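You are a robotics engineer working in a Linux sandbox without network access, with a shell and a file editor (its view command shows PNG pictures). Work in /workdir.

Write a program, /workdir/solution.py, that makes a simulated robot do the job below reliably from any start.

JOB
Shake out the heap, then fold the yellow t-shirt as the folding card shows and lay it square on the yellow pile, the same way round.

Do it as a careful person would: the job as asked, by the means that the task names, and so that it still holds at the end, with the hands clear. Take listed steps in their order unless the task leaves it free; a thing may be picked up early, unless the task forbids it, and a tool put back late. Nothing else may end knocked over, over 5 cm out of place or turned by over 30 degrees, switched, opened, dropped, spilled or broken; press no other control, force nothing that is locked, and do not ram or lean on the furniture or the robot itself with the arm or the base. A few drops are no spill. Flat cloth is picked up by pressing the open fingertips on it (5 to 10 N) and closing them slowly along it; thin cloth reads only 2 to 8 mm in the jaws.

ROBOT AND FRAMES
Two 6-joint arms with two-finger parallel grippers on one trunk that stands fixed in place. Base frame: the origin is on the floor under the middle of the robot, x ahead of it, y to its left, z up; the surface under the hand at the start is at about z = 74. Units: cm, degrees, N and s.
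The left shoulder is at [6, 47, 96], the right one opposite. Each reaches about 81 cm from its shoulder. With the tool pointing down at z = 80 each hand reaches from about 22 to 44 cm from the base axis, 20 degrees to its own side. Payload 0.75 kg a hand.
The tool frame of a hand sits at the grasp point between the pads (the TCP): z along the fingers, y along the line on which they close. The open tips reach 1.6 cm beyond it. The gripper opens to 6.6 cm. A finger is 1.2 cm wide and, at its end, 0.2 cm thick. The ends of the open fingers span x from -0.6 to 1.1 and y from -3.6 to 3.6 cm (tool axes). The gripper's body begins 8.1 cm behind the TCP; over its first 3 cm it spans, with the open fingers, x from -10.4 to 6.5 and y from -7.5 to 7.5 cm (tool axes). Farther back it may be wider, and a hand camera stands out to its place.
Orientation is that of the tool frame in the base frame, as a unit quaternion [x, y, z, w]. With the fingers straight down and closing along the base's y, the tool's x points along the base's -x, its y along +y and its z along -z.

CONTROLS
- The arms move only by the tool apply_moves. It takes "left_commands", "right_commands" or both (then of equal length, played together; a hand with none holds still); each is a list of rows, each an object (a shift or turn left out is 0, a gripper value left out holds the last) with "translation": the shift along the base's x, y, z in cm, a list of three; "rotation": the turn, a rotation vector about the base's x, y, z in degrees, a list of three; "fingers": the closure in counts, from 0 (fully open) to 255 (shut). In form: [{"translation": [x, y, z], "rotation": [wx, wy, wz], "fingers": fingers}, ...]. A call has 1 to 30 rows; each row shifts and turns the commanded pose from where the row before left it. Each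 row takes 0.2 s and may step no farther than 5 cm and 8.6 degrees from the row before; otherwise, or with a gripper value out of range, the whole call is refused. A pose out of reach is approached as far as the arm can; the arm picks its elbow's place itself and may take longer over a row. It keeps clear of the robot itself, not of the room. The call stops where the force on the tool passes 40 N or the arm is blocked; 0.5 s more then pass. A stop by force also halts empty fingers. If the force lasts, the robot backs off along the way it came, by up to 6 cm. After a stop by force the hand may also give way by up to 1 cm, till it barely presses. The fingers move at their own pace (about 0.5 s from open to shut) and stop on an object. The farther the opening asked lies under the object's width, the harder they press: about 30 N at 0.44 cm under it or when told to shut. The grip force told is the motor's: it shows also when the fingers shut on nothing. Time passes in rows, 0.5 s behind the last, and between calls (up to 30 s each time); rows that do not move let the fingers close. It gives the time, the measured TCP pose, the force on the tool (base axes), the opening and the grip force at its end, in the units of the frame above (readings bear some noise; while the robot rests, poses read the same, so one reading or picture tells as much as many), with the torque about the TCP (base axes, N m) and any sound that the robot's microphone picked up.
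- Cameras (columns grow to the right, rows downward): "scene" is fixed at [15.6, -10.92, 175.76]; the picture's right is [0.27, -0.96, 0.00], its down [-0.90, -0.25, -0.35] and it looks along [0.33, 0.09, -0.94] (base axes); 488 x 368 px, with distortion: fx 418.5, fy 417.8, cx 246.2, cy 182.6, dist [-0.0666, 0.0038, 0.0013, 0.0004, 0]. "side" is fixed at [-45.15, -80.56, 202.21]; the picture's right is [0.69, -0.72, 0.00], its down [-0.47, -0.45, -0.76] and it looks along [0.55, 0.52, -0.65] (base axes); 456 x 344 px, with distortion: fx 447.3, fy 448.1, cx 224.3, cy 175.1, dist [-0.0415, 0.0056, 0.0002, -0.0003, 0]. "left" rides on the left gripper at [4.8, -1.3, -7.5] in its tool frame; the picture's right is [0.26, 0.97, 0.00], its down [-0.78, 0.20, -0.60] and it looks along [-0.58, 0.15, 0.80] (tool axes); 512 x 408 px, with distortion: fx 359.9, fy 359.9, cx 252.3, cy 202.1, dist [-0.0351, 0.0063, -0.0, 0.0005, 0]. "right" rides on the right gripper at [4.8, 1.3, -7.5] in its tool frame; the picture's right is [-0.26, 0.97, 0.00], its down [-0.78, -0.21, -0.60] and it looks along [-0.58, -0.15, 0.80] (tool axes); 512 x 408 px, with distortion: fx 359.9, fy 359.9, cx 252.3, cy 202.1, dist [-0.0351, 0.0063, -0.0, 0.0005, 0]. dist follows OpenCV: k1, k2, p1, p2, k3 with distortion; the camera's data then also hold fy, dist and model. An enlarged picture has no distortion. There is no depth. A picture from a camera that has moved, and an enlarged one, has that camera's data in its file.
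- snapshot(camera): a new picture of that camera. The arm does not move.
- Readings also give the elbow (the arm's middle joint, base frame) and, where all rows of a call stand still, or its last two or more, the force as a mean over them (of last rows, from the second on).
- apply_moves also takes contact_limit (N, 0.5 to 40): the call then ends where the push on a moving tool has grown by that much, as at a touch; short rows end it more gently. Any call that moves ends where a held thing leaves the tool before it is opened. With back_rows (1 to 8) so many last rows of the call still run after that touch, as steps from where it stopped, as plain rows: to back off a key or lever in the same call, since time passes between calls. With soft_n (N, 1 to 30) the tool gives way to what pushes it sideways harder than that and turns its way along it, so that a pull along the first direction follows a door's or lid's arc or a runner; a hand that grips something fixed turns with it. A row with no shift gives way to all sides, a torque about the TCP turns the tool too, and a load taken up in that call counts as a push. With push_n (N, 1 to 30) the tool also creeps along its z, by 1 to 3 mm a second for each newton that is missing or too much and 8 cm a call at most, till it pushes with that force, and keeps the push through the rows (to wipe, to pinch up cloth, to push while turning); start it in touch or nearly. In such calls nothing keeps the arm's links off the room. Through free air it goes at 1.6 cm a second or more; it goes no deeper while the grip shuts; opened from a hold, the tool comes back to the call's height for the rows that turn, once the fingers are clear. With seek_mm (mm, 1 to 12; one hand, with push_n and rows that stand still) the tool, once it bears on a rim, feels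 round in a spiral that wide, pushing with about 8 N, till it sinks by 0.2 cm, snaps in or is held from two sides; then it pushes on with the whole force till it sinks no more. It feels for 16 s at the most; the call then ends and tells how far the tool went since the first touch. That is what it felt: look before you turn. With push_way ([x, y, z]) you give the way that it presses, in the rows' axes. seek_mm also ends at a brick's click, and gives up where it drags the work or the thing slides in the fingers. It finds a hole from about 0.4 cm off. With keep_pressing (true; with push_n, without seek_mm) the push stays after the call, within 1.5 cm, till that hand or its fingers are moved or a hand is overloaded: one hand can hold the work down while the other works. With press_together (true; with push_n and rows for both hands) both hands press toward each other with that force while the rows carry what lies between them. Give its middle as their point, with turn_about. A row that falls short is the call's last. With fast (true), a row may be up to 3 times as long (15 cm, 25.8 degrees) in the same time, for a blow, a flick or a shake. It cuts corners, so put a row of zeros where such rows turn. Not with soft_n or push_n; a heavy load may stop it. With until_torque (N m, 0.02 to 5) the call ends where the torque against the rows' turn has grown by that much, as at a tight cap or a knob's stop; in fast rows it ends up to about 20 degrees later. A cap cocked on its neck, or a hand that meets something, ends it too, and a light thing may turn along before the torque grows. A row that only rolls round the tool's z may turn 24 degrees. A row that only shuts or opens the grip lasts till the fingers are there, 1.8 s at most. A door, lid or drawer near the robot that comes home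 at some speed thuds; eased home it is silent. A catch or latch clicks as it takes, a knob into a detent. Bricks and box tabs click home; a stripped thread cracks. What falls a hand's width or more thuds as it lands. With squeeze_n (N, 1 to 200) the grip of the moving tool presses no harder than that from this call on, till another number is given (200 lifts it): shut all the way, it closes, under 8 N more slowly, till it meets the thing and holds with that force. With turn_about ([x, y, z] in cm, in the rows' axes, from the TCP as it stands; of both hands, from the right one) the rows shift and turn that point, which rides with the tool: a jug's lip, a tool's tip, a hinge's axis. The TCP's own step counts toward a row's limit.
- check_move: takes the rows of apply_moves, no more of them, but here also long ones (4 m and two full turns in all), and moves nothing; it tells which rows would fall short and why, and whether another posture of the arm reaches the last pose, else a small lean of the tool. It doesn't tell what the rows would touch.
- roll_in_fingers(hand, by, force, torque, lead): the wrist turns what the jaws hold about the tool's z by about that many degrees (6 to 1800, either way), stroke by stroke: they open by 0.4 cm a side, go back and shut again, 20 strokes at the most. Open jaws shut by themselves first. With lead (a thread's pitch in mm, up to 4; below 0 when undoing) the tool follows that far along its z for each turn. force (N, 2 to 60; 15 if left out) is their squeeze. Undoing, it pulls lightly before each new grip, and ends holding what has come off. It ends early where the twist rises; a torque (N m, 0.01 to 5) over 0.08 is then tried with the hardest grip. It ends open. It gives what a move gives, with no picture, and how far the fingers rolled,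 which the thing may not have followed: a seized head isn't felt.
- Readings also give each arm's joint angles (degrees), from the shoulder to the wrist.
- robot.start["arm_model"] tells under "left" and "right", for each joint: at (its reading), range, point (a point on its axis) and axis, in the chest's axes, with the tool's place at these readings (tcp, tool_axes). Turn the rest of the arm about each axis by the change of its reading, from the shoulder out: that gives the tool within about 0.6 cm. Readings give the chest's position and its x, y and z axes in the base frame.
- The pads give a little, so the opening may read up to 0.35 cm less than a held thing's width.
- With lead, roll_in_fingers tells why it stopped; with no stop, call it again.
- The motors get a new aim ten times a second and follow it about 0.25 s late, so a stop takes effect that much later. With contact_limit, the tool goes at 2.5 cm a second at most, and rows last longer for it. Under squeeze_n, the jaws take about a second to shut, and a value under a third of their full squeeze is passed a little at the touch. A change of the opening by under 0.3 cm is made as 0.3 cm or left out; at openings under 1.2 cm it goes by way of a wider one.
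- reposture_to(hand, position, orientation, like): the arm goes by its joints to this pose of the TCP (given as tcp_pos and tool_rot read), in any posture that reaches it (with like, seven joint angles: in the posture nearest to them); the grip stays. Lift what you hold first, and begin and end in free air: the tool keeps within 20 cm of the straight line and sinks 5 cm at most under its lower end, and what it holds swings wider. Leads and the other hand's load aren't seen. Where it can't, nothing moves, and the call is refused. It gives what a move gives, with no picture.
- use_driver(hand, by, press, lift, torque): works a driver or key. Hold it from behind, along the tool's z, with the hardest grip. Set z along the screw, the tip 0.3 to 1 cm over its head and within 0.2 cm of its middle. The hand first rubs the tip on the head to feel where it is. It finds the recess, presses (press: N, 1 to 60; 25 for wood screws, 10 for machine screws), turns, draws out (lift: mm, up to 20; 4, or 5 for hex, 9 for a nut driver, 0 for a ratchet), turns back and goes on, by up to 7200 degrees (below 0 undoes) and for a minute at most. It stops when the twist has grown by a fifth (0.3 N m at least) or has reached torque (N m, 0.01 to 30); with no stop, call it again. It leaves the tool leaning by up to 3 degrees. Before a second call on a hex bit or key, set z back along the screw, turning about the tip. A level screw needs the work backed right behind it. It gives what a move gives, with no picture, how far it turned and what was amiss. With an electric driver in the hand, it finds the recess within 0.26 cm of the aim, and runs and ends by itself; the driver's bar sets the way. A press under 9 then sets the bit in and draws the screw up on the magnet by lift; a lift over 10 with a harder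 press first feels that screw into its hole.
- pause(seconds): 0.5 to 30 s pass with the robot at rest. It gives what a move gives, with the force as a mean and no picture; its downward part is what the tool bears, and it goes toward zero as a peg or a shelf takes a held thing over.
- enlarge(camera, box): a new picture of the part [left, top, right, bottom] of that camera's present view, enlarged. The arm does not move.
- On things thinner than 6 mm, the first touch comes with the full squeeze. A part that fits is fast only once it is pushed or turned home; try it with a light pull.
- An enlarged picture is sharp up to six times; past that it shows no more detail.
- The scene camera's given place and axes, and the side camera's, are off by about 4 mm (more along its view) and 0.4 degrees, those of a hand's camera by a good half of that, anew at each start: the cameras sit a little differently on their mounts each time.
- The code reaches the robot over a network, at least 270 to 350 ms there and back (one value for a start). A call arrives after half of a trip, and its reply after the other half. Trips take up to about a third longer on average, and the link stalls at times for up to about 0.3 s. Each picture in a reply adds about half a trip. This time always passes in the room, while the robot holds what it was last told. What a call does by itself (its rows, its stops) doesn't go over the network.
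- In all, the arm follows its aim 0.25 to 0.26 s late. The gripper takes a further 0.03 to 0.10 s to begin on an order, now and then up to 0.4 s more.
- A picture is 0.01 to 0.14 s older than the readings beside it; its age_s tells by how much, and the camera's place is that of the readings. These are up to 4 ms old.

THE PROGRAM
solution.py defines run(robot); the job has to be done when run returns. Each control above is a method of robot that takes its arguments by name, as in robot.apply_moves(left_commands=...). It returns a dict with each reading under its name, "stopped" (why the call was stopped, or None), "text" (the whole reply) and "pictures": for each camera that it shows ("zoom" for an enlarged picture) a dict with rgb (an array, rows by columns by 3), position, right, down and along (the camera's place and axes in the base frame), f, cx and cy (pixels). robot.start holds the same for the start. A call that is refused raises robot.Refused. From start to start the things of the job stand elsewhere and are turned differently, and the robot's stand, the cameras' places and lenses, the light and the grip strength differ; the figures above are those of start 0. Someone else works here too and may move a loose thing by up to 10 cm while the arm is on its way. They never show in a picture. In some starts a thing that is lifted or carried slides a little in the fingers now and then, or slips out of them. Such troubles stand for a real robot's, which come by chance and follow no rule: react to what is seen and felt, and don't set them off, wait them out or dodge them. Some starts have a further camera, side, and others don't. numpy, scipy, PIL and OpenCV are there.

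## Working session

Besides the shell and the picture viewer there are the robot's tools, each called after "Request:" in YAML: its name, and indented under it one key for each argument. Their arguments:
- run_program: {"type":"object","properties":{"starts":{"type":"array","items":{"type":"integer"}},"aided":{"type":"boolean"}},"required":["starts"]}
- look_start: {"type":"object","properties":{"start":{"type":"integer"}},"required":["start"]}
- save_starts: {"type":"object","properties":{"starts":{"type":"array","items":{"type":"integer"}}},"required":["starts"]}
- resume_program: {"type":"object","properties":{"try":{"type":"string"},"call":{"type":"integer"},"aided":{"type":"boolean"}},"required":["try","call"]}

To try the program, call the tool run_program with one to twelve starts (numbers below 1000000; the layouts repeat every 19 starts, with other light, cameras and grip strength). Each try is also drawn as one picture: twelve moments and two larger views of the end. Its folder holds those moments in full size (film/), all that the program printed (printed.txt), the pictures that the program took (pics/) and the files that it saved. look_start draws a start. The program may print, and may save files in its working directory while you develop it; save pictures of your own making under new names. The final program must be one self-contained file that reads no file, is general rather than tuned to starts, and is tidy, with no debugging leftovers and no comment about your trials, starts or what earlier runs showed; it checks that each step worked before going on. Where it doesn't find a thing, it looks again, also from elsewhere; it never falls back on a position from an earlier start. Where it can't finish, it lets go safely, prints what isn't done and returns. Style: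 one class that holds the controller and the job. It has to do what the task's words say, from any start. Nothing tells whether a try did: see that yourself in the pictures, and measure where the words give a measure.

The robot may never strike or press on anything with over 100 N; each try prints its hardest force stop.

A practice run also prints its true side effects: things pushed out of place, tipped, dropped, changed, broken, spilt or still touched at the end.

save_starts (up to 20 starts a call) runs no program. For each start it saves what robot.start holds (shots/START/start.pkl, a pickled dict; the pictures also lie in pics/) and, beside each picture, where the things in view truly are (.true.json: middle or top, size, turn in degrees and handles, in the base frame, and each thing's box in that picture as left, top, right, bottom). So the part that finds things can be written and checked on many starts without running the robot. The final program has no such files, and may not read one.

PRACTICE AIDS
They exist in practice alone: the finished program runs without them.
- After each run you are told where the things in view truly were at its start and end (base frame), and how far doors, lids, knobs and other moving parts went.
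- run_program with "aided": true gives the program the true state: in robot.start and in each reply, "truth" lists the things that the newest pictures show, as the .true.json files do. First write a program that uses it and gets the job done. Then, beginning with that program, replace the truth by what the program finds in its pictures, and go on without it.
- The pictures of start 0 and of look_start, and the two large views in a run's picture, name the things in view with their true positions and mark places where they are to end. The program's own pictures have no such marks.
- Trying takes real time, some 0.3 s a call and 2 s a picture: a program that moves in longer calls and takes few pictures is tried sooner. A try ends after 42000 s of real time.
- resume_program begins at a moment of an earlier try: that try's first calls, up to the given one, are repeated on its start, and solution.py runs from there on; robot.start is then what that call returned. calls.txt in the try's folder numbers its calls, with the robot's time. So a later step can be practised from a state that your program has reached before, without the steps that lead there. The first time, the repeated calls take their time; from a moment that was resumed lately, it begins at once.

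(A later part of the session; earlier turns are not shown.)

```bash
cd /workdir; cat src/a_base.py | head -300
```

```text
"""Shake out a t-shirt, fold it as the card shows and lay it square on its pile.

Lengths are in cm and angles in degrees. A hand's pose is six numbers: the place
of its fingertips, the lean of its fingers (a vector in the table's plane) and
its twist (the bearing of the side that faces away from its camera).
"""
from contextlib import suppress
from functools import partial
from itertools import islice, product
from types import SimpleNamespace

import cv2
import numpy as np
from scipy import ndimage
from scipy.spatial import cKDTree
from scipy.spatial.transform import Rotation
from scipy.stats import theilslopes

HANDS = ('left', 'right')
MOST_ATTEMPTS, PATIENCE = 12, 2100  # No new attempt begins after so many seconds.
TABLE = 74.0
UP, RISE = np.eye(3)[2], np.eye(6)[2]
ROBOT_FRONT, FURTHEST, DECK_EDGE = 19.4, 70.0, (18.0, 82.0)
SHOULDER = {'left': np.array([6.0, 47.0, 96.0]), 'right': np.array([6.0, -47.0, 96.0])}
PARKED = {'left': (20, 62, 104), 'right': (20, -66, 104)}
UPPER_ARM, FOREARM, HAND, FINGERTIP = 30.6, 30.0, 21.6, 1.6
FULL_OPENING, PLAIN_SPEED = 6.6, 4.5
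FINGERS_DOWN = Rotation.from_quat([0, 1, 0, 0])
LEANS = np.array(sorted(np.arange(-60, 130.5, 0.5), key=abs))

# Likely errors: five joints of each arm, then the scene camera's place and direction.
ERROR_SIZES = np.r_[np.radians([1.5, 1.0, 1.0, 3.5, 2.0] * 2), [0.4] * 3, np.radians([0.4] * 3)]

# The flat shirt, as (across, toward the collar) from the middle between its sleeve tips.
HALF_OUTLINE = np.array([(0, 10.6), (5.8, 12.5), (14.7, 8.8), (21, 5), (26, 0),
                         (21, -7.8), (17, -7), (17, -35), (0, -35)])
OUTLINE = np.vstack([HALF_OUTLINE, HALF_OUTLINE[-2::-1] * (-1, 1)])
SLEEVE_TIP, HEM_CORNER, MID_SHOULDER = HALF_OUTLINE[4], HALF_OUTLINE[7], np.array([12, 9.9])

# A folded shirt, as (across, toward the collar) from its middle.
FOLDED_HALF = np.array([10.1, 12.2])
PRINT_SPOT = np.array([0.4, -3.1])
PILE_SKEW = -3.5
PILE_TOP = TABLE + 4.1

# Pictures are redrawn as top views on this grid.
PIXELS, FAR_LEFT, GRID_SHAPE = 5, np.array([90.0, 65.0]), (400, 680)
OPEN_AREA = 750 * PIXELS ** 2


def expect(condition, complaint):
    if not condition:
        raise RuntimeError(complaint)


def norm(v):
    return np.linalg.norm(v, axis=-1)


def unit(v):
    return np.asarray(v, float) / np.maximum(norm(v), 1e-9)[..., None]


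def heading(angle):
    return np.stack([np.cos(np.radians(angle)), np.sin(np.radians(angle))], -1)


def bearing(v):
    return np.degrees(np.arctan2(v[1], v[0]))


def wrap(angle, period=360):
    return (angle + period / 2) % period - period / 2


def at(point, z):
    return np.array([point[0], point[1], z], float)


def axes(angle):
    """Rows: a shirt's across and collar directions, when its collar points along angle."""
    return np.array([heading(angle + 90), heading(angle)])


def place(local, frame):
    """From a shirt's own coordinates to the table's; frame is (x, y, collar bearing)."""
    return frame[:2] + np.asarray(local) @ axes(frame[2])


def local(points, frame):
    return (np.asarray(points)[..., :2] - frame[:2]) @ axes(frame[2]).T


# ---------------------------------------------------------------- arm geometry

def swing(lean):
    lean = np.asarray(lean, float)
    return Rotation.from_rotvec(np.stack([lean[..., 1], -lean[..., 0], 0 * lean[..., 0]], -1), degrees=True)


def lean_of(direction):
    return unit(direction[:2]) * np.degrees(np.arctan2(norm(direction[:2]), -direction[2]))


def orientation(pose):
    return swing(pose[3:5]) * Rotation.from_euler('z', pose[5], degrees=True) * FINGERS_DOWN


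def outward(hand, point):
    return bearing(np.asarray(point)[:2] - SHOULDER[hand][:2])


def limbs(hand, tip, direction):
    """The wrist as seen from the shoulder, and the forearm's direction."""
    wrist = tip - HAND * direction - SHOULDER[hand]
    span = norm(wrist)
    bend = np.arccos(np.clip((FOREARM ** 2 + span ** 2 - UPPER_ARM ** 2) / (2 * FOREARM * span), -1, 1))
    pitch = (np.arctan2(wrist[..., 2], norm(wrist[..., :2])) - bend)[..., None]
    return wrist, np.concatenate([unit(wrist[..., :2]) * np.cos(pitch), np.sin(pitch)], -1)


def arm_can(hand, tip, leans, stretch=57.5):
    """For each lean: the arm reaches tip, and its wrist stays bent downward."""
    direction = swing(leans).apply(-UP)
    wrist, forearm = limbs(hand, tip, direction)
    straight = (direction * forearm).sum(-1)
    downward = (np.cross(forearm, direction) * np.cross(UP, wrist)).sum(-1) > 0
    return ((norm(wrist) <= stretch) & (norm(wrist[..., :2]) > 14) & downward
            & (straight < np.cos(np.radians(15))) & (straight > -0.4))


def wrist_turn(hand, pose):
    """The angle of an arm's last joint."""
    rotation, roughly = orientation(pose), pose[5] - outward(hand, pose)
    direction = rotation.apply(UP)
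    x, y, _ = rotation.inv().apply(np.cross(limbs(hand, pose[:3], direction)[1], direction))
    return roughly + wrap(bearing((y, -x)) - roughly)


def within_reach(hand, pose):
    """The nearest pose that the arm can take: leaning first, and only then falling short."""
    pose = np.array(pose, float)
    for _ in range(200):
        away = pose[:3] - SHOULDER[hand]
        leans = pose[3:5] + LEANS[:, None] * unit(away[:2])
        for stretch in (57.5, 58.2, 58.8):
            possible = arm_can(hand, pose[:3], leans, stretch)
            if possible.any():
                pose[3:5] = leans[possible.argmax()]
                turn = wrist_turn(hand, pose)
                pose[5] += np.clip(turn, -168, 168) - turn
                return pose
        pose[:2] -= 0.25 * unit(away[:2]) * np.sign(norm(away) - 45)
    return pose


def bulk(hand, pose):
    """Balls that enclose a gripper and its forearm: their middles and radii."""
    rotation = orientation(pose)
    wrist, forearm = limbs(hand, pose[:3], rotation.apply(UP))
    gripper = pose[:3] + rotation.apply([(0, 0, -11), (0, 0, -16), (-8, 0, -11.5)])
    middles = np.vstack([gripper, SHOULDER[hand] + wrist - np.array([[0], [8], [16]]) * forearm])
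    return middles, np.array([6.3, 6.3, 3.2, 5, 4.5, 4.5])


def off_deck(pose):
    """How far a gripper stays from the deck that carries the arms."""
    own = (-8, 0, -11.5), (5, 0, -9.5), (0, 5, -11.2), (0, -5, -11.2), (0, 0, -18)
    parts = pose[:3] + orientation(pose).apply(own)
    return (norm(np.maximum(parts[:, ::2] - DECK_EDGE, 0)) - (3.2, 2, 3.2, 3.2, 5)).min()


def off_body(pose):
    """Whether a gripper at the table's height keeps the distance that the robot demands from its own body."""
    return pose[0] + orientation(pose).apply([(0.5, 4, -8), (0.5, -4, -8)])[:, 0].min() > 21.2


def clearance(one, other):
    return (norm(one[0][:, None] - other[0]) - one[1][:, None] - other[1]).min()


def kept_apart(poses):
    """Poses for both hands, with the grippers leaning away from each other as far as is needed."""
    poses = {hand: within_reach(hand, pose) for hand, pose in poses.items()}
    for _ in range(20):
        left, right = (bulk(hand, poses[hand]) for hand in HANDS)
        if clearance(left, right) > 1.2:
            break
        apart = unit((left[0][0] - right[0][0])[:2]) + (0, 1)
        for hand, sign in zip(HANDS, (-1, 1)):
            leaned = within_reach(hand, poses[hand] + np.r_[0, 0, 0, 2 * sign * apart, 0])
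            if off_deck(leaned) > 1:
                poses[hand] = leaned
    return poses


def resampled(route, where, marks=None):
    marks = np.linspace(0, 1, len(route)) if marks is None else marks
    return np.stack([np.interp(where, marks, column) for column in np.transpose(route)], -1)


def arc(start, end, height):
    """Poses from start to end along half an ellipse."""
    angle = np.linspace(0, np.pi, 13)[1:, None]
    return start + (end - start) * (1 - np.cos(angle)) / 2 + np.sin(angle) * height * RISE


def trailing(length, height, friction=0.7):
    """How far behind a hand the end of a cloth lies, when the hand draws it over the table at that height."""
    middle = length + friction * height
    lying = middle - np.sqrt(middle ** 2 - length ** 2 + height ** 2)
    tension = friction * lying + 1e-6
    return lying + tension * np.arcsinh((length - lying) / tension)


def error_terms(hand, tip, direction, camera):
    """How errors of the arms' joints and of the camera's mount shift a hand in the picture, and turn it."""
    wrist, forearm = limbs(hand, tip, direction)
    level = unit(np.cross(UP, wrist))
    joint_axes = np.array([UP, level, level, forearm, unit(np.cross(forearm, direction))])
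    pivots = SHOULDER[hand] + np.array([0 * UP, 0 * UP, wrist - FOREARM * forearm, wrist, wrist])
    own = slice(5 * HANDS.index(hand), 5 * HANDS.index(hand) + 5)
    shift, turn = np.zeros((2, 3, len(ERROR_SIZES)))
    shift[:, own], turn[:, own] = np.cross(joint_axes, tip - pivots).T, joint_axes.T
    ray = tip - camera
    shift[:, 10:] = np.hstack([np.eye(3), np.cross(np.eye(3), ray).T])
    return shift[:2] - np.outer(ray[:2] / ray[2], shift[2]), turn


def fit_errors(terms, measured):
    """The most plausible errors that explain the measurements; stray ones count for little."""
    terms, measured = np.array(terms) * ERROR_SIZES / 0.12, np.array(measured) / 0.12
    weight = np.ones(len(measured))
    for _ in range(10):
        errors = np.linalg.solve(terms.T * weight @ terms + np.eye(len(ERROR_SIZES)), terms.T * weight @ measured)
        weight = 1 / (1 + ((terms @ errors - measured) / 2) ** 2)
    return errors * ERROR_SIZES


# ---------------------------------------------------------------- pictures

def to_cell(points):
    return ((FAR_LEFT - np.asarray(points)[..., :2]) * PIXELS)[..., ::-1]


def from_cell(cells):
    return FAR_LEFT - np.asarray(cells)[..., ::-1] / PIXELS


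GRID = from_cell(np.stack(np.meshgrid(np.arange(GRID_SHAPE[1]), np.arange(GRID_SHAPE[0])), -1))


def sample(image, points):
    cells = np.moveaxis(to_cell(points)[..., ::-1], -1, 0)
    return ndimage.map_coordinates(image.astype(np.float32), cells.reshape(2, -1), order=1).reshape(cells.shape[1:])


def disc(radius):
    size = 2 * round(radius * PIXELS) + 1
    return cv2.getStructuringElement(cv2.MORPH_ELLIPSE, (size, size))


def grow(mask, radius):
    return cv2.dilate(mask.astype(np.uint8), disc(radius)) > 0


def shrink(mask, radius):
    return cv2.erode(mask.astype(np.uint8), disc(radius)) > 0


def depth_in(mask):
    """Distance from the mask's border: positive inside it, negative outside."""
    inside, outside = (cv2.distanceTransform(m.astype(np.uint8), cv2.DIST_L2, 5) for m in (mask, ~mask))
    return (inside - outside - np.where(mask, 0.5, -0.5)) / PIXELS


def largest(mask):
    labels, count = ndimage.label(mask)
    return labels == 1 + np.bincount(labels.ravel())[1:].argmax() if count else mask


def border(mask):
    return mask & ~ndimage.binary_erosion(mask)


def normals(mask, points):
    """The ways out of a mask at points on its border."""
    down, right = np.gradient(ndimage.gaussian_filter(depth_in(mask), 0.8 * PIXELS))
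    return unit(np.stack([sample(down, points), sample(right, points)], -1))


def cloth_in(view):
    printed = grow(view.purple, 0.6) & grow(view.yellow, 6)
    cloth = ndimage.binary_fill_holes(shrink(grow(view.yellow, 0.4), 0.4) | printed)
    return cloth & (GRID[..., 0] > ROBOT_FRONT) & (GRID[..., 0] < FURTHEST)


def project(picture, points):
    offset = np.asarray(points, float) - picture['position']
    x, y = (offset @ picture[axis] / (offset @ picture['along']) for axis in ('right', 'down'))
```

```bash
cd /workdir; sed -n 300,570p src/a_base.py
```

```text
    x, y = (offset @ picture[axis] / (offset @ picture['along']) for axis in ('right', 'down'))
    if picture.get('dist') is not None:
        k1, k2, p1, p2, k3 = picture['dist']
        r2 = x * x + y * y
        gain = 1 + k1 * r2 + k2 * r2 ** 2 + k3 * r2 ** 3
        x, y = (x * gain + 2 * p1 * x * y + p2 * (r2 + 2 * x * x),
                y * gain + p1 * (r2 + 2 * y * y) + 2 * p2 * x * y)
    return np.stack([picture['f'] * x + picture['cx'], picture.get('fy', picture['f']) * y + picture['cy']], -1)


def wood_tint(green, tint, seen):
    """The table's tint at each brightness: it fades where sunlight nearly blinds the camera."""
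    even = ndimage.maximum_filter(green, 7) - ndimage.minimum_filter(green, 7) < 0.13 * green
    plain = seen & even & (green > 60)
    counts = np.histogram2d(green[plain], tint[plain], [np.arange(0, 261, 4), np.arange(0.1, 0.581, 0.01)])[0]
    counts = ndimage.gaussian_filter(counts, (0.7, 1.2))
    commonest = 11 + counts[:, 11:].sum(0).argmax()
    first = counts[:, commonest].argmax()
    ridge = np.zeros(len(counts))
    for levels in (range(first, len(counts)), range(first, -1, -1)):
        index = commonest
        for level in levels:
            lowest = max(index - 4, 0)
            near = counts[level, lowest:index + 4]
            if near.max() > 4:
                index = lowest + near.argmax()
            ridge[level] = 0.105 + 0.01 * index
    return np.interp(green, np.arange(2, 260, 4), ndimage.gaussian_filter1d(ridge, 1))


def glaring_cloth(glare, cloth, blue):
    """The glare that lies on cloth: an edge parts it from the table, and it is not just as bright as that."""
    near = glare & (depth_in(cloth) > -9) & (GRID[..., 0] < FURTHEST - 10)
    calm = shrink(ndimage.gaussian_gradient_magnitude(np.log(blue), 2) < 0.015, 0.2) & ~cloth
    table = ndimage.binary_propagation(calm & ~grow(near | cloth, 1.2), mask=calm)
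    brightest = ndimage.maximum_filter(ndimage.gaussian_filter(blue, 2) * table, 6 * PIXELS)
    alike = (blue > 0.86 * brightest) & (blue < 1.05 * brightest) & ~cloth
    steady = (abs(ndimage.gaussian_filter(np.log(blue), (1, 3), order=(0, 1))) < 0.011) & ~cloth
    strips = ndimage.binary_opening(steady, np.ones((2, 14 * PIXELS)))
    near &= ~grow(ndimage.binary_propagation(table, mask=table | alike | strips), 0.4)
    patches = grow(shrink(grow(cloth | near, 1.0), 1.8), 1.0) & grow(shrink(near, 0.2), 1.6)
    return ndimage.binary_propagation(cloth, mask=cloth | patches)


def top_view(picture, z=TABLE + 0.4):
    """The picture as seen from straight above at height z, sorted by colour."""
    points = np.dstack([GRID, np.full(GRID_SHAPE, z)])
    pixels = project(picture, points).astype(np.float32)
    ahead = unit(points - picture['position']) @ picture['along'] > 0.6
    seen = ahead & ((pixels > 1) & (pixels < np.array(picture['rgb'].shape[1::-1]) - 2)).all(-1)
    rgb = cv2.remap(picture['rgb'], pixels[..., 0], pixels[..., 1], cv2.INTER_LINEAR, borderMode=cv2.BORDER_REPLICATE)
    red, green, blue = np.moveaxis(cv2.GaussianBlur(rgb.astype(np.float32), (0, 0), 0.9) + 2, -1, 0)
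    tint = np.log(green / blue)
    excess = tint - wood_tint(green, tint, seen)
    white = max(np.percentile(green[seen], 99.9), 215)
    warm = seen & (red > 0.96 * np.minimum(green, np.percentile(red[seen], 99.5)))
    tinted = warm & (green > 30) & (excess > np.clip(0.0033 * (white - green), 0.035, 0.19))
    wood = warm & (green > 45) & (excess > -0.13) & (tint > 0.14)
    plain = green[shrink(wood & ~tinted, 1.5) & (abs(excess) < 0.06)]
    glare = warm & (green > min(np.percentile(np.r_[plain, 255], 99.7) + 2, max(white - 14, 224)))
    yellow = tinted & (excess > 0.07)
    doubtful = glaring_cloth(glare | tinted & (green > white - 22), shrink(yellow, 0.3), blue) & ~yellow
    yellow |= doubtful
    purple = seen & (tint < -0.12) & (red > 1.1 * green)
    return SimpleNamespace(rgb=rgb, green=green, seen=seen, yellow=yellow, doubtful=doubtful,
                           wood=wood & ~yellow, purple=purple)


def merged(first, *others):
    """One top view: the others fill in where the first does not reach, and where it takes glare for cloth."""
    shown = [shrink(first.seen, 0.4)]
    for view in others:
        shown[0] &= ~(first.doubtful & shrink(view.wood & view.seen, 0.6))
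        shown.append(shrink(view.seen, 0.4) & (view.wood | view.yellow | view.purple))
    cells = np.argmax(shown, 0), *np.indices(GRID_SHAPE)
    layers = {name: np.array([vars(view)[name] for view in (first, *others)]) for name in vars(first)}
    return SimpleNamespace(**{name: layer[cells] for name, layer in layers.items()})


def find_fingertips(picture, tip, rotation):
    """Where an enlarged picture shows the end of the shut fingers, at the height of tip."""
    red, _, blue = np.moveaxis(cv2.GaussianBlur(picture['rgb'].astype(np.float32), (0, 0), 1.5) + 2, -1, 0)
    warmth, background = np.log(red / blue), np.percentile(red, 70)
    darkest = red <= np.percentile(red, 5)
    grey = (abs(warmth - np.median(warmth[darkest]) - 0.05) < 0.3) & (red < 0.72 * background)
    pixels = np.argwhere(largest(ndimage.binary_opening(grey, iterations=2)))[:, ::-1]
    if len(pixels) < 200:
        return None
    origin, behind, beside = project(picture, [tip, tip - rotation.apply(UP), tip + rotation.apply([1, 0, 0])])
    basis = np.array([origin - behind, beside - origin])
    along, across = np.linalg.solve(basis.T, (pixels - origin).T)
    end = np.sort(along)[-10]
    across = across[abs(along - end + 0.5) < 0.08]
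    if len(across) < 5 or not 1.05 < np.ptp(across) < 2.0:
        return None
    u, v = origin + np.array([end, (across.min() + across.max()) / 2 + 0.1]) @ basis
    ray = (np.array(picture['along']) + np.array(picture['right']) * (u - picture['cx']) / picture['f']
           + np.array(picture['down']) * (v - picture['cy']) / picture['f'])
    found = picture['position'] + ray * (tip[2] - picture['position'][2]) / ray[2]
    return found[:2] if norm(found - tip) < 4.5 else None


def edge_contrast(picture, lines):
    """How sharply the colour changes across each of many lines, where the table lies behind them."""
    view, (x, _, z) = top_view(picture), picture['position']
    deck = x + (DECK_EDGE[0] - x) * (z - TABLE) / (z - DECK_EDGE[1])
    table = (view.wood | view.yellow) & ~grow(shrink(view.yellow, 1), 3) & shrink(view.seen, 1.5)
    counted = sample(table & (GRID[..., 0] > deck + 2.5), lines)[:, 8:] > 0.5
    red, green, blue = np.moveaxis(np.log(view.rgb + 4.0), -1, 0)
    contrast = 0
    for shade, step in ((green, 0.3), (red - green, 0.05), (green - blue, 0.2)):
        values = sample(shade, lines)
        slope = (np.clip((values[:, 6:-2] - values[:, 2:-6]) / step, -1, 1) * counted).sum(-1)
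        further_in = np.roll(slope, -6, 1)
        contrast += (slope - further_in) ** 2 * (abs(slope) > abs(further_in))
    return ndimage.gaussian_filter1d(contrast, 1, 1)


def find_front_edge(pictures, shirt):
    """The table's front edge, as its distance from the robot and the bearing of its normal.

    It is the clearest sharp and straight change of colour between the robot and the shirt;
    where there is none, the table comes right up to the robot.
    """
    angles, distances, along = np.arange(-54.0, 55.0), np.arange(16, 48, 0.25), np.arange(-50.0, 50.0)
    lines = np.array([distances[:, None, None] * heading(a) + along[:, None] * heading(a + 90) for a in angles])
    contrast, distances = sum(edge_contrast(picture, lines) for picture in pictures), distances[4:-4]
    possible = (distances > ROBOT_FRONT) & (distances < (GRID[shrink(shirt, 1)] @ heading(angles).T).min(0)[:, None])
    score = contrast * distances * possible * (contrast == ndimage.maximum_filter(contrast, (5, 9)))
    row, column = np.unravel_index(score.argmax(), score.shape)
    return (distances[column], angles[row]) if contrast[row, column] > 33 ** 2 else (ROBOT_FRONT, 0)


def find_folded(view, print_spot, near=None):
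    """The frame of the folded shirt whose print shows in a view at its height, or None."""
    cloth = ndimage.binary_fill_holes(view.yellow | view.purple)
    evidence = ndimage.gaussian_filter(cloth.astype(np.float32) - (~cloth & view.wood), 1.5)
    steps = np.linspace(-1, 1, 13)[:, None]
    sides = [(steps * (0.5 * sign, 8) + (9.7 * sign + 0.2, 0), (sign, 0)) for sign in (1, -1)]
    sides += [(steps * (7.5, 0) + (0, 11.6 * sign - 0.3), (0, sign)) for sign in (1, -1)]
    rim, away = np.vstack([p for p, _ in sides]), np.repeat([d for _, d in sides], len(steps), 0)
    skew = np.array([0, 0, PILE_SKEW])
    offsets = np.linspace(0.3, 2.1, 7)[:, None, None] * away
    angles = np.arange(-180, 180, 0.5) if near is None else near[2] + np.arange(-50, 50, 0.5)
    labels, count = ndimage.label(view.purple & cloth)
    best, best_score = None, 0.45
    for label in range(1, count + 1):
        spot = GRID[labels == label]
        whole = 18 < len(spot) / PIXELS ** 2 < 42 and view.seen[grow(labels == label, 1)].all()
        if not whole or (near is not None and norm(spot.mean(0) - near[:2]) > 20):
            continue
        frames = np.array([np.r_[spot.mean(0) - print_spot @ axes(angle), angle] for angle in angles])
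        contrast = sample(evidence, np.array([place([rim - offsets, rim + offsets], frame + skew) for frame in frames]))
        score = ndimage.gaussian_filter1d((contrast[:, 0] - contrast[:, 1]).mean((1, 2)) / 2, 3)
        if score.max() > best_score:
            best, best_score = frames[score.argmax()], score.max()
    return best


def register(points, outline, frame, hold_turn=0.0):
    """Fit a frame so that the points lie on the outline. Returns it and the points' distances."""
    tree, frame = cKDTree(outline), np.array(frame, float)
    for scale in np.geomspace(4, 0.7, 60):
        own = local(points, frame)
        distance, nearest = tree.query(own)
        weight = 1 / (1 + (distance / scale) ** 2)
        weight /= weight.sum()
        here, there = own - weight @ own, outline[nearest] - weight @ outline[nearest]
        turn = np.arctan2(weight @ (here[:, 0] * there[:, 1] - here[:, 1] * there[:, 0]),
                          weight @ (here * there).sum(-1) + hold_turn)
        middle = place(weight @ own, frame)
        frame[2] += np.degrees(turn)
        frame[:2] = middle - (weight @ outline[nearest]) @ axes(frame[2])
    return frame, distance


def traced(corners, step=0.2):
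    """Points all along the line through some corners."""
    return np.vstack([np.linspace(a, b, int(norm(b - a) / step) + 1, endpoint=False)
                      for a, b in zip(corners, corners[1:])])


def furthest(points, direction):
    """The corner of a set of points that lies furthest in a direction."""
    reach = points @ unit(direction)
    return points[reach > reach.max() - 0.25].mean(0)


def find_sleeve(shirt, where=True):
    """A flat sleeve with its tip in a region: that tip, its side of the shirt and the collar's bearing; or None."""
    depth, tips, angles = depth_in(shirt), GRID[border(shirt) & where][::3], np.arange(0, 360, 4.0)
    shape = traced(np.vstack([HALF_OUTLINE[1:7], (17, -13)]), 1.0)[3:] - SLEEVE_TIP
    best, least = None, 0.49
    for side in (1, -1):
        turns = np.array([axes(angle) * [[side], [1]] for angle in angles])
        misfit = np.minimum(abs(sample(depth, tips[:, None, None] + shape @ turns)), 2.5).mean(-1)
        misfit += sample(depth, tips[:, None] + (-8, 1) @ turns) < 2
        if misfit.min() < least:
            tip, turn = np.unravel_index(misfit.argmin(), misfit.shape)
            corner = furthest(GRID[shirt & (norm(GRID - tips[tip]) < 4)], turns[turn, 0])
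            best, least = SimpleNamespace(tip=corner, side=side, collar=angles[turn]), misfit.min()
    return best


def loose_corner(shirt):
    """A sleeve's tip, or the far corner of the part that sticks out furthest, or else the cloth's right end."""
    sleeve = find_sleeve(shirt)
    if sleeve:
        return sleeve.tip
    radius = min(5.0, 0.8 * depth_in(shirt).max())
    body = largest(grow(shrink(shirt, radius), radius))
    length = -depth_in(body) * shirt
    if length.max() < 3.2:
        return furthest(GRID[shirt], (0, -1))
    end = GRID.reshape(-1, 2)[length.argmax()]
    part = shirt & (length > 0.4 * length.max()) & (norm(GRID - end) < 9)
    return furthest(GRID[part], unit(end - GRID[body].mean(0)) + (0.9, 0))


def trailing_corner(shirt):
    """The corner that hung lowest, when the shirt has been trailed to the right."""
    return furthest(GRID[shirt], (-0.2, 1))


def free_corner(where, beyond, shirt):
    """The corner that lies free in a region, further ahead than beyond, when the shirt is draped from two others."""
    sleeve = find_sleeve(shirt, where)
    if sleeve:
        return sleeve.tip
    bluntness = cv2.filter2D(shirt.astype(np.float32), -1, disc(4) / disc(4).sum())
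    bluntness[~border(shirt)] = 1
    sharpest = where & (bluntness < 0.355) & (bluntness == ndimage.minimum_filter(bluntness, 5 * PIXELS))
    return min(GRID[sharpest & (GRID[..., 0] > beyond)], key=lambda corner: corner[1],
               default=furthest(GRID[shirt & where], (1, 0.1)))


def far_left_corner(shirt):
    return furthest(GRID[shirt], (1, 1))


def far_part(shirt):
    """Which part of a draped shirt lies furthest from the robot, going by how the cloth widens from there."""
    x, y = GRID[shirt].T
    first, second, third = (np.ptp(y[abs(x - max(x.max() - back, x.min())) < 0.3]) for back in (3, 6, 9))
    return 'sleeve' if second < 27.5 else 'collar' if third - first > 13 else 'hem'


def draped_sleeve(shirt):
    """A sleeve's tip, when the shirt has been draped toward the robot from any two of its corners."""
    return furthest(GRID[shirt], {'sleeve': (1, 0), 'collar': (0.3, 1), 'hem': (-1, 1)}[far_part(shirt)])


def hem_lies_free(beyond, shirt):
    """Whether the shirt is draped from both its sleeves, so that all of its hem lies further ahead than beyond."""
    return GRID[shirt][:, 0].max() > beyond and far_part(shirt) != 'sleeve' and not find_sleeve(shirt)


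def half_spans(frame):
    """How far a folded shirt reaches from its middle along the table's x and y."""
    return FOLDED_HALF @ abs(axes(frame[2]))


def after_push(frame, way, length, turn):
    """Where a folded shirt gets to if it is pushed along the bearing way while it turns steadily."""
    return frame + np.r_[length * heading(way + turn / 2), turn]


def pile_distance(one, other):
    return np.hypot(norm(one[:2] - other[:2]), wrap(one[2] - other[2]) / 5)
```

```bash
cd /workdir; sed -n 1,480p src/b_job.py
```

```text
class ShirtFolder:
    """The controller and the job."""

    def __init__(self, robot):
        self.robot, self.state = robot, robot.start
        self.scene = robot.start['pictures']['scene']
        self.errors = np.zeros(len(ERROR_SIZES))
        self.aim, self.sent, self.held = {}, {}, set()
        self.view = self.shirt = self.rim = None
        self.free = self.obstacles = self.edge = self.right_limit = None
        self.frame = self.pile = None
        self.bare = np.zeros(GRID_SHAPE, bool)
        self.pictures, self.side_shift = [], np.zeros(3)
        self.pile_top, self.print_spot, self.pile_was = PILE_TOP, PRINT_SPOT, []
        for hand in HANDS:
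            self.resync(hand)

    # ------------------------------------------------------------ moving

    def call(self, control, **arguments):
        reply = getattr(self.robot, control)(**arguments)
        if 'left_tcp_pos' in reply:
            self.state = reply
        return reply

    def reading(self, hand):
        rotation = Rotation.from_quat(self.state[hand + '_tool_rot'])
        direction = rotation.apply(UP)
        tip, lean = self.state[hand + '_tcp_pos'] + FINGERTIP * direction, lean_of(direction)
        twist = bearing((swing(lean).inv() * rotation).apply([-1, 0, 0]))
        return np.r_[tip, lean, outward(hand, tip) + wrap(twist - outward(hand, tip))]

    def width(self, hand):
        return self.state[hand + '_gripper_width']

    def error(self, hand, pose):
        """What a pose that the motors read lacks, to be the pose that the scene camera sees."""
        direction = swing(pose[3:5]).apply(-UP)
        shift, turn = error_terms(hand, pose[:3], direction, self.scene['position'])
        turned = Rotation.from_rotvec(turn @ self.errors).apply(direction)
        return np.r_[shift @ self.errors, 0, lean_of(turned) - pose[3:5], 0]

    def where(self, hand):
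        return self.reading(hand) + self.error(hand, self.reading(hand))

    def for_motors(self, hand, pose):
        return within_reach(hand, pose - self.error(hand, within_reach(hand, pose)))

    def resync(self, hand):
        self.sent[hand], self.aim[hand] = self.reading(hand), self.where(hand)

    def lag(self, hand):
        """How far the soft arm trails its command."""
        return np.r_[np.clip(self.sent[hand] - self.reading(hand), -2.2, 2.2)[:3], 0, 0, 0]

    def gap(self):
        return norm((self.where('left') - self.where('right'))[:3])

    def raised(self, hands, height):
        return {hand: self.aim[hand] + height * RISE for hand in hands}

    def carrying(self, hand, point, lean=(0, 0), twist=None):
        """A pose at point, twisted as asked or as now, as far as that is easy on the wrist."""
        twist = self.aim[hand][5] if twist is None else twist
        return np.r_[point, lean, np.clip(twist, outward(hand, point) - 150, outward(hand, point) + 150)]

    def rows(self, leg, hands, speed):
        """Rows for one leg: it may name poses for hands, an opening and a least number of rows."""
        routes = {hand: np.vstack([self.aim[hand], leg.get(hand, self.aim[hand])]) for hand in hands}
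        count = max(len(route) + int(norm(np.diff(route * (3, 3, 3, 1, 1, 1), axis=0)).sum() / 6)
                    for route in routes.values())
        paths = {hand: np.array([self.sent[hand]] + [self.for_motors(hand, pose) if hand in leg else self.sent[hand]
                                                     for pose in resampled(route, np.linspace(0, 1, count)[1:])])
                 for hand, route in routes.items()}
        steps = np.diff(list(paths.values()), axis=1)
        turns = (norm(steps[..., 3:5]) + abs(steps[..., 5])) / (21 if speed > PLAIN_SPEED else 7.5)
        effort = np.r_[0, np.cumsum(np.maximum(norm(steps[..., :3]) / speed, turns).max(0) + 1e-6)]
        marks = np.linspace(0, effort[-1], 1 + max(int(np.ceil(effort[-1])), leg.get('rows', 1)))
        rows = {}
        for hand in hands:
            poses = resampled(paths[hand], marks, effort)
            turned = Rotation.concatenate([orientation(pose) for pose in poses])
            shifts = np.diff(poses[:, :3] - FINGERTIP * turned.apply(UP), axis=0)
            rotations = (turned[1:] * turned[:-1].inv()).as_rotvec(degrees=True)
            rows[hand] = [{'translation': shift.tolist(), 'rotation': rotation.tolist()}
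                          for shift, rotation in zip(shifts, rotations)]
            if 'opening' in leg:
                opening = leg['opening'][hand] if isinstance(leg['opening'], dict) else leg['opening']
                rows[hand][0]['fingers'] = round(255 * (1 - opening / FULL_OPENING))
            self.aim[hand], self.sent[hand] = routes[hand][-1], poses[-1]
        return rows

    def move(self, *legs, speed=PLAIN_SPEED, leeway=4.5, **options):
        """Play legs one after another; speed is in cm a row. Raises if stopped or if a grip is lost."""
        hands = [hand for hand in HANDS if any(hand in leg for leg in legs)]
        parts = [self.rows(leg, hands, leg.get('speed', speed)) for leg in legs]
        rows = {hand + '_commands': [row for part in parts for row in part[hand]] for hand in hands}
        if max(leg.get('speed', speed) for leg in legs) > PLAIN_SPEED:
            options['fast'] = True
        for first in range(0, len(rows[hands[0] + '_commands']), 30):
            self.call('apply_moves', **{name: some[first:first + 30] for name, some in rows.items()}, **options)
            if self.state['stopped']:
                break
        astray = [hand for hand in hands if norm((self.sent[hand] - self.reading(hand))[:3]) > leeway]
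        for hand in hands if self.state['stopped'] else astray:
            self.resync(hand)
        emptied = {hand for hand in self.held if self.width(hand) < 0.02}
        self.held -= emptied
        expect(not emptied, 'the shirt slipped from the fingers')
        expect(not self.state['stopped'], f"a move was stopped ({self.state['stopped']})")
        expect(not astray, 'a hand did not get where it was sent')

    def reaches(self, hand, *poses):
        """Whether the robot would take a hand through these poses."""
        before = self.aim[hand], self.sent[hand]
        rows = [row for pose in poses for row in self.rows({hand: pose}, [hand], 14)[hand]]
        self.aim[hand], self.sent[hand] = before
        return 'fall short' not in self.robot.check_move(**{hand + '_commands': rows[:30]})['text']

    def follow(self, stages, **options):
        """Take both hands through a list of poses for the two."""
        self.move({hand: [poses[hand] for poses in stages] for hand in HANDS}, **options)

    def park(self, *hands):
        hands = hands or HANDS
        self.move({hand: self.aim[hand] + max(88 - self.aim[hand][2], 0) * RISE for hand in hands},
                  {hand: np.r_[PARKED[hand], 0, 0, outward(hand, PARKED[hand])] for hand in hands}, speed=12, leeway=15)
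        for hand in hands:
            if norm(self.lag(hand)) > 1.3:
                self.resync(hand)

    def press(self, force, down, *legs):
        """Press the fingertips down from the given poses, and keep them pressed through the legs."""
        self.move(down, {'rows': 4}, *legs, push_n=force, push_way=[0, 0, -1], squeeze_n=60)
        for hand in down:
            self.sent[hand][2] = self.aim[hand][2] = self.reading(hand)[2] - 0.6

    def let_go(self, *hands):
        """Open the hands, draw them back along their fingers and take them out of the view."""
        self.held -= set(hands)
        back = {hand: self.aim[hand] + np.r_[swing(self.aim[hand][3:5]).apply(5.5 * UP), 0, 0, 0] for hand in hands}
        up = {hand: pose + 4 * RISE for hand, pose in back.items()}
        for _ in range(2):
            with suppress(RuntimeError):
                self.move({'opening': 3.2, 'rows': 2}, back, up, speed=3)
                break
        self.park(*hands)

    def smooth_and_let_go(self, *hands):
        """Open the fingers along the table, which undoes their pinch, and take the hands away."""
        self.held -= set(hands)
        self.press(3, {hand: self.aim[hand] + self.lag(hand) - 0.5 * RISE for hand in hands}, {'opening': 4.5})
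        self.let_go(*hands)

    def shake(self, *hands):
        down, up = self.raised(hands, -12), self.raised(hands, 0)
        self.move(down, {}, up, {}, down, {}, up, {}, speed=14)

    # ------------------------------------------------------------ looking

    def snapshot(self, camera):
        return self.call('snapshot', camera=camera)['pictures'][camera]

    def look(self, *others):
        """Find the pile, the shirt, and the part of the shirt's rim that shows against the table.

        Other pictures fill in what the scene camera does not show.
        """
        self.scene = self.snapshot('scene')
        self.pictures = [self.scene, *others]
        if 'side' in self.robot.start['pictures']:
            side = self.snapshot('side')
            self.pictures.insert(1, {**side, 'position': side['position'] + self.side_shift})
        if 'left' not in self.held and self.print_spot is not None:
            piles = (self.pile_in(pictures) for pictures in [self.pictures, *([other] for other in others)])
            self.pile = next((pile for pile in piles if pile is not None), self.pile)
        views = [top_view(picture) for picture in self.pictures]
        for picture, view in zip(self.pictures[1:], views[1:]):
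            view.seen &= ~self.pile_cover(3, picture)
        self.view = view = merged(*views)
        view.wood |= view.doubtful & self.bare
        view.yellow &= ~view.wood
        cloth, cover = cloth_in(view), self.pile_cover(0.8)
        fingers = bool(self.held) & (view.green < 0.6 * ndimage.maximum_filter(view.green, 5 * PIXELS))
        hidden = grow(shrink(~cloth & (fingers | ~view.wood), 0.4), 1.2) | grow(cover, 0.6)
        self.shirt = grow(largest(shrink(cloth & ~cover, 0.6)), 1.0) & cloth & ~cover
        self.rim = GRID[border(self.shirt) & ~hidden]

    def pile_view(self, pictures):
        return merged(*(top_view(picture, self.pile_top) for picture in pictures))

    def pile_in(self, pictures):
        return find_folded(self.pile_view(pictures), self.print_spot, self.pile)

    def pile_cover(self, margin, picture=None):
        """What the pile, with a margin round it, hides of the table."""
        camera, cover = np.array((picture or self.scene)['position']), np.zeros(GRID_SHAPE, bool)
        for z in (TABLE, self.pile_top) if self.pile is not None else ():
            spots = camera[:2] + (GRID - camera[:2]) * (camera[2] - z) / (camera[2] - TABLE)
            cover |= (abs(local(spots, self.pile)) < FOLDED_HALF + margin).all(-1)
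        return cover

    def shirt_shows(self):
        return self.shirt.sum() > 100 * PIXELS ** 2

    def find_shirt(self):
        """Look until the shirt and the pile show; the last time also with the cameras of the free hands."""
        for hands in ((), (), sorted(set(HANDS) - self.held)):
            self.look(*(picture for hand in hands for picture in self.pictures_from(hand)))
            if self.pile is not None and self.shirt_shows():
                return
        raise RuntimeError(f"the {'yellow pile' if self.pile is None else 'shirt'} is not to be seen")

    def pictures_from(self, hand):
        """Pictures of the table on a hand's own side, taken with its camera."""
        pictures = []
        for y in np.sign(SHOULDER[hand][1]) * np.array([12, 26, 40]):
            self.move({hand: np.r_[26, y, 104, 0, 0, 0], 'opening': FULL_OPENING}, {}, speed=10)
            picture, pose = dict(self.snapshot(hand)), self.reading(hand)
            error = self.error(hand, pose)
            turn = orientation(pose + error) * orientation(pose).inv()
            picture['position'] = pose[:3] + error[:3] + turn.apply(picture['position'] - pose[:3])
            pictures.append({**picture, **{axis: turn.apply(picture[axis]) for axis in ('right', 'down', 'along')}})
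        self.park(hand)
        return pictures

    def survey(self):
        """Find the pile and the free part of the table, and learn where the hands truly are."""
        self.park()
        self.find_shirt()
        self.edge, turn = find_front_edge(self.pictures[:2], self.shirt)
        expect(abs(turn) < 28, 'the table does not lie in reach of both hands')
        self.line_up_side_camera()
        self.find_shirt()
        self.find_free_table()
        self.calibrate()

    def line_up_side_camera(self):
        """Line the side camera, if there is one, up with the scene camera by the print on the pile."""
        piles = [self.pile_in([picture]) for picture in self.pictures[:2]]
        if 'side' in self.robot.start['pictures'] and all(pile is not None for pile in piles):
            self.side_shift = self.side_shift + at(place(PRINT_SPOT, piles[0]) - place(PRINT_SPOT, piles[1]), 0)

    def find_free_table(self):
        """Note what part of the table is free, and where that ends on the right."""
        self.free = self.view.wood | self.view.yellow | self.view.purple
        self.obstacles = GRID[grow(shrink(~self.free, 1.0), 1.0) & (GRID[..., 0] > self.edge + 4)]
        x, y = self.obstacles.T
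        self.right_limit = y[(x < 54) & (y < min(-10, GRID[self.shirt][:, 1].min() - 2))].max(initial=-65)

    def far_limit(self, right, left):
        """Where the free table ends, ahead of the robot, between two values of y."""
        x, y = self.obstacles.T
        return x[(x > 52) & (y > right) & (y < left)].min(initial=90)

    def off_card(self, pose):
        """Whether a gripper stays clear of the card, which leans back from where the free table ends."""
        parts = pose[:3] + orientation(pose).apply([(0, 0, 0), (-11, 0, -11.5)])
        return all(x + 1.5 - 0.25 * (z - TABLE) < self.far_limit(y - 4, y + 4) for x, y, z in parts)

    def pile_side(self):
        return self.pile[1] - half_spans(self.pile)[1] - 0.7

    def showing_poses(self, hand):
        """Varied poses in which the scene camera sees the fingertips from the side, over the table."""
        random, camera = np.random.default_rng(0), np.array(self.scene['position'])
        side = 1 if hand == 'left' else -1
        low, high = np.array([33, -15, 88]), np.array([min(52, self.far_limit(-20, 30) - 12), 32, 92])
        table = ndimage.binary_fill_holes(self.free) & (GRID[..., 0] > self.edge)
        backdrop = shrink(table & top_view(self.scene).seen, 3)
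        for _ in range(6000):
            tip = random.uniform(low, high) * (1, side, 1)
            lean = random.uniform(15, 55) * heading(random.uniform(0, 360))
            pose = np.r_[tip, lean, outward(hand, tip) + random.uniform(-50, 50)]
            sight = orientation(pose).inv().apply(unit(camera - tip))
            if (abs(sight[1]) > 0.7 and -0.6 < sight[0] < 0.2 and arm_can(hand, tip, lean[None])[0]
                    and sample(backdrop, camera + (tip - camera) * (camera[2] - TABLE) / (camera[2] - tip[2])) > 0.5):
                yield pose

    def calibrate(self):
        """Fit the arms' errors to where the scene camera sees the fingertips."""
        terms, measured = [], []
        for hand in HANDS:
            wanted = len(measured) + 2 * 11
            for pose in islice(self.showing_poses(hand), 25):
                self.move({hand: pose, 'opening': 0}, {}, speed=10)
                tip, rotation = self.reading(hand)[:3], orientation(self.reading(hand))
                pixels = project(self.scene, tip + 6 * np.array([(1, 0, 0), (-1, 0, 0), (0, 1, 0), (0, -1, 0)]))
                box = np.clip([pixels.min(0), pixels.max(0)], 0, self.scene['rgb'].shape[1::-1]).astype(int)
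                picture = self.call('enlarge', camera='scene', box=box.ravel().tolist())['pictures']['zoom']
                seen = find_fingertips(picture, tip, rotation)
                if seen is not None:
                    terms.extend(error_terms(hand, tip, rotation.apply(UP), self.scene['position'])[0])
                    measured.extend(seen - tip[:2])
                if len(measured) == wanted:
                    break
            self.park(hand)
        if measured:
            self.errors = fit_errors(terms, measured)
        for hand in HANDS:
            self.aim[hand] = self.sent[hand] + self.error(hand, self.sent[hand])

    # ------------------------------------------------------------ gripping cloth

    def grip(self, hand, cost, pose, opening, sweep=(0, 0)):
        return SimpleNamespace(cost=cost, pose=pose, bulk=bulk(hand, pose), opening=opening,
                               sweep=np.r_[sweep, 0, 0, 0, 0])

    def corner_grips(self, hand, corner, deeper=0.0, opening=3.5):
        """Pinches near a corner, with both fingertips level on the cloth."""
        depth, leans = depth_in(self.shirt) - deeper, np.arange(-10, 47, 2.0)
        spots = GRID[(norm(GRID - corner) < 5.5 + 2 * deeper) & (depth >= 1.2) & (GRID[..., 0] > self.edge + 1.2)][::2]
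        error = self.error(hand, within_reach(hand, np.r_[corner, TABLE, 0, 0, 0]))[:3]
        for turn in np.arange(-96, 101, 8.0):
            twist = outward(hand, corner) + turn
            jaw = heading(twist + 90) * opening / 2
            fit = spots[np.minimum(sample(depth, spots + jaw), sample(depth, spots - jaw)) >= 0.6]
            tips = np.column_stack([fit, np.full(len(fit), TABLE)])
            cost = norm(fit - corner)[:, None] + 0.02 * abs(leans) + 0.003 * abs(turn)
            cost[~arm_can(hand, tips[:, None] - error, leans[:, None] * heading(twist), 58.2)] = np.inf
            if np.isfinite(cost).any():
                spot, lean = np.unravel_index(cost.argmin(), cost.shape)
                pose = np.r_[tips[spot], leans[lean] * heading(twist), twist]
                if off_deck(pose) > 1:
                    yield self.grip(hand, cost.min(), pose, opening)

    def edge_grips(self, hand, spot, outer, opening, tilt, leeway=(-30, 30), most_turn=115, sweeps=True):
        """Pinches in which one finger stays on a spot, while the other comes from the bearing outer.

        That one is lower by tilt, runs along the table and sweeps the cloth's edge up against the first.
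        """
        tip, leans = at(spot, TABLE), np.arange(-26, 47, 2.0)
        true_tip = tip - self.error(hand, within_reach(hand, np.r_[tip, 0, 0, 0]))[:3]
        for turn in np.arange(-most_turn, most_turn + 1, 3.0):
            twist = outward(hand, spot) + turn
            askew = wrap(twist + 90 - outer, 180)
            way = heading(outer + askew)
            vectors = leans[:, None] * heading(twist) - tilt * way
            cost = (leans / 30) ** 2 + 0.001 * abs(turn) + (askew / 25) ** 2
            possible = np.flatnonzero(arm_can(hand, true_tip, vectors, 58.2) & (leeway[0] <= askew <= leeway[1])
                                      & arm_can(hand, true_tip + at(way * opening / 2, 0), vectors, 58.4))
            for index in possible[cost[possible].argsort()][::3]:
                pose = np.r_[tip, vectors[index], twist]
                if min(off_deck(pose), off_deck(pose + np.r_[way * opening / 2, 0, 0, 0, 0])) > 1:
                    yield self.grip(hand, cost[index], pose, opening, way * sweeps)

    def nearest_grips(self, hand, corner, deeper=0.0):
        """Pinches at a corner, or else as near to it as the hand can get."""
        rim = GRID[border(self.shirt)][::15]
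        for point in [corner, *rim[norm(rim - corner).argsort()]]:
            grips = list(self.corner_grips(hand, point, deeper))
            if self.choose({hand: grips}):
                return grips
        return []

    def choose(self, options):
        """The best of the hands' grips that keep the arms apart, or None."""
        holding = [bulk(hand, self.aim[hand]) for hand in self.held]
        for some in sorted(product(*options.values()), key=lambda some: sum(grip.cost for grip in some)):
            grips = dict(zip(options, some))
            landing = (bulk(hand, grip.pose + z * RISE) for hand, grip in grips.items() for z in (0, 4, 8))
            if ((len(some) < 2 or clearance(some[0].bulk, some[1].bulk) > 0.5)
                    and all(clearance(arm, other) > 2.4 for other in holding for arm in landing)):
                return grips
        return None

    def pinch(self, grips, force, thickness):
        """Press the open fingertips on the cloth and close them along it."""
        def above(height):
            return {hand: grip.pose + grip.opening / 2 * grip.sweep + height * RISE for hand, grip in grips.items()}

        def stroke(share):
            openings = {hand: max(grip.opening * (1 - share), 1.3) * (share < 1) for hand, grip in grips.items()}
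            return {'opening': openings,
                    **{hand: down[hand] - (min(share + 0.2, 1) * grip.opening / 2 + 0.08 * force) * grip.sweep
                       - 0.11 * share * grip.opening * RISE for hand, grip in grips.items()}}

        self.move({**above(12), 'opening': {hand: grip.opening for hand, grip in grips.items()}, 'speed': 12}, {},
                  {**above(1.8 + thickness), 'speed': 3.5})
        down = {hand: self.aim[hand] + self.lag(hand) - (1.2 + 0.7 * thickness) * RISE for hand in grips}
        sweeping = any(grip.sweep.any() for grip in grips.values())
        strokes = [{'rows': 3}, *map(stroke, (0.2, 0.45, 0.7, 1))] if sweeping else []
        held = set(self.held)
        try:
            self.press(force, down, *strokes, {'opening': 0})
        except RuntimeError as trouble:
            expect(self.held == held, trouble)
            self.press(force / 2, self.raised(grips, 0), {'opening': 0})

    def take(self, options, force=7, thickness=0.3, least=(0.1, 0.1, 0.1)):
        """Pinch the cloth; a hand that catches too little smooths it and reaches further in.

        least gives, for each try, the width that the fingers have to read. Where they
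        shut on nothing, glare no longer counts as cloth.
        """
        held_before = set(self.held)
        for deeper, width in zip((0, 0.4, 0.8), least):
            grips = self.choose({hand: some for hand, some in options(deeper).items() if hand not in self.held})
            expect(grips, 'a part of the shirt is out of reach')
            self.pinch(grips, force, thickness)
            self.held |= {hand for hand in grips if width < self.width(hand) < 2.2}
            missed = [hand for hand in grips if hand not in self.held]
            if not missed:
                return
            for hand in missed:
                self.bare |= (self.width(hand) < 0.05) & (norm(GRID - grips[hand].pose[:2]) < 8)
            back = {hand: grips[hand].opening / 2 * grips[hand].sweep + 0.6 * RISE for hand in missed}
            self.move({hand: self.aim[hand] + back[hand] for hand in missed}, speed=1.5)
            self.smooth_and_let_go(*missed)
            if self.held == held_before:
                self.find_shirt()
        raise RuntimeError('the fingers did not catch the cloth')

    def take_corner(self, hand, find):
        """Take the corner that a function finds in the shirt's outline."""
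        self.take(lambda deeper: {hand: self.nearest_grips(hand, find(self.shirt), deeper)}, force=6)

    # ------------------------------------------------------------ shaking out

    def shake_out(self):
        """Spread the shirt out by one of its sides; if it was held by other corners, begin again at a sleeve."""
        first_corner = loose_corner
        for _ in range(3):
            self.take_first_corner(first_corner)
            self.take_side()
            self.spread_out()
            if not self.far_side() and far_part(self.shirt) == 'collar':
                self.take_corner('right', draped_sleeve)
                self.spread_out()
            if self.far_side():
                self.let_go('left')
                self.find_shirt()
                return
            self.put_down('left')
            first_corner = draped_sleeve if self.shirt.sum() > OPEN_AREA else loose_corner
        raise RuntimeError('the shirt did not come to lie open')

    def take_side(self):
        """Go from corner to corner until the left hand holds one of the hem, and the right hand the sleeve above it."""
        for _ in range(3):
            self.hang_and_trail(65)
            self.make_room(self.hem_line() + 3)
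            self.take_corner('left', trailing_corner)
            self.hang_and_drape()
            if hem_lies_free(self.edge + 27, self.shirt):
                self.put_down('left')
                self.take_corner('left', far_left_corner)
                self.hang_and_drape()
            elsewhere = norm(GRID - self.aim['right'][:2] - (3, 0)) > 13
            self.put_down('right')
            sleeve = find_sleeve(self.shirt, elsewhere)
            self.take_corner('right', partial(free_corner, elsewhere, self.edge + 15.5))
            if not sleeve or sleeve.side > 0:
                return
            self.put_down('left')
        raise RuntimeError('the hands did not get hold of a side of the shirt')

    def put_down(self, hand):
        """Let go of a corner, clear of the table's edge."""
        self.move({hand: self.carrying(hand, at(self.aim[hand][:2] + (2 if hand == 'right' else 5, 0), TABLE + 2))})
        self.let_go(hand)
        self.find_shirt()

    def take_first_corner(self, find):
        """Take a corner with the right hand; the left one fetches it if it is too far for that."""
        self.find_shirt()
        corner = find(self.shirt)
        left, right = (min((norm(grip.pose[:2] - corner) for grip in self.nearest_grips(hand, corner)), default=99)
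                       for hand in HANDS)
        if right <= max(left, 3.3):
            self.take_corner('right', find)
            return
        self.take_corner('left', find)
        self.lay_aside()
        self.find_shirt()
        self.take_corner('right', lambda shirt: furthest(GRID[shirt], (0, 1)))

    def lay_aside(self, height=115):
```

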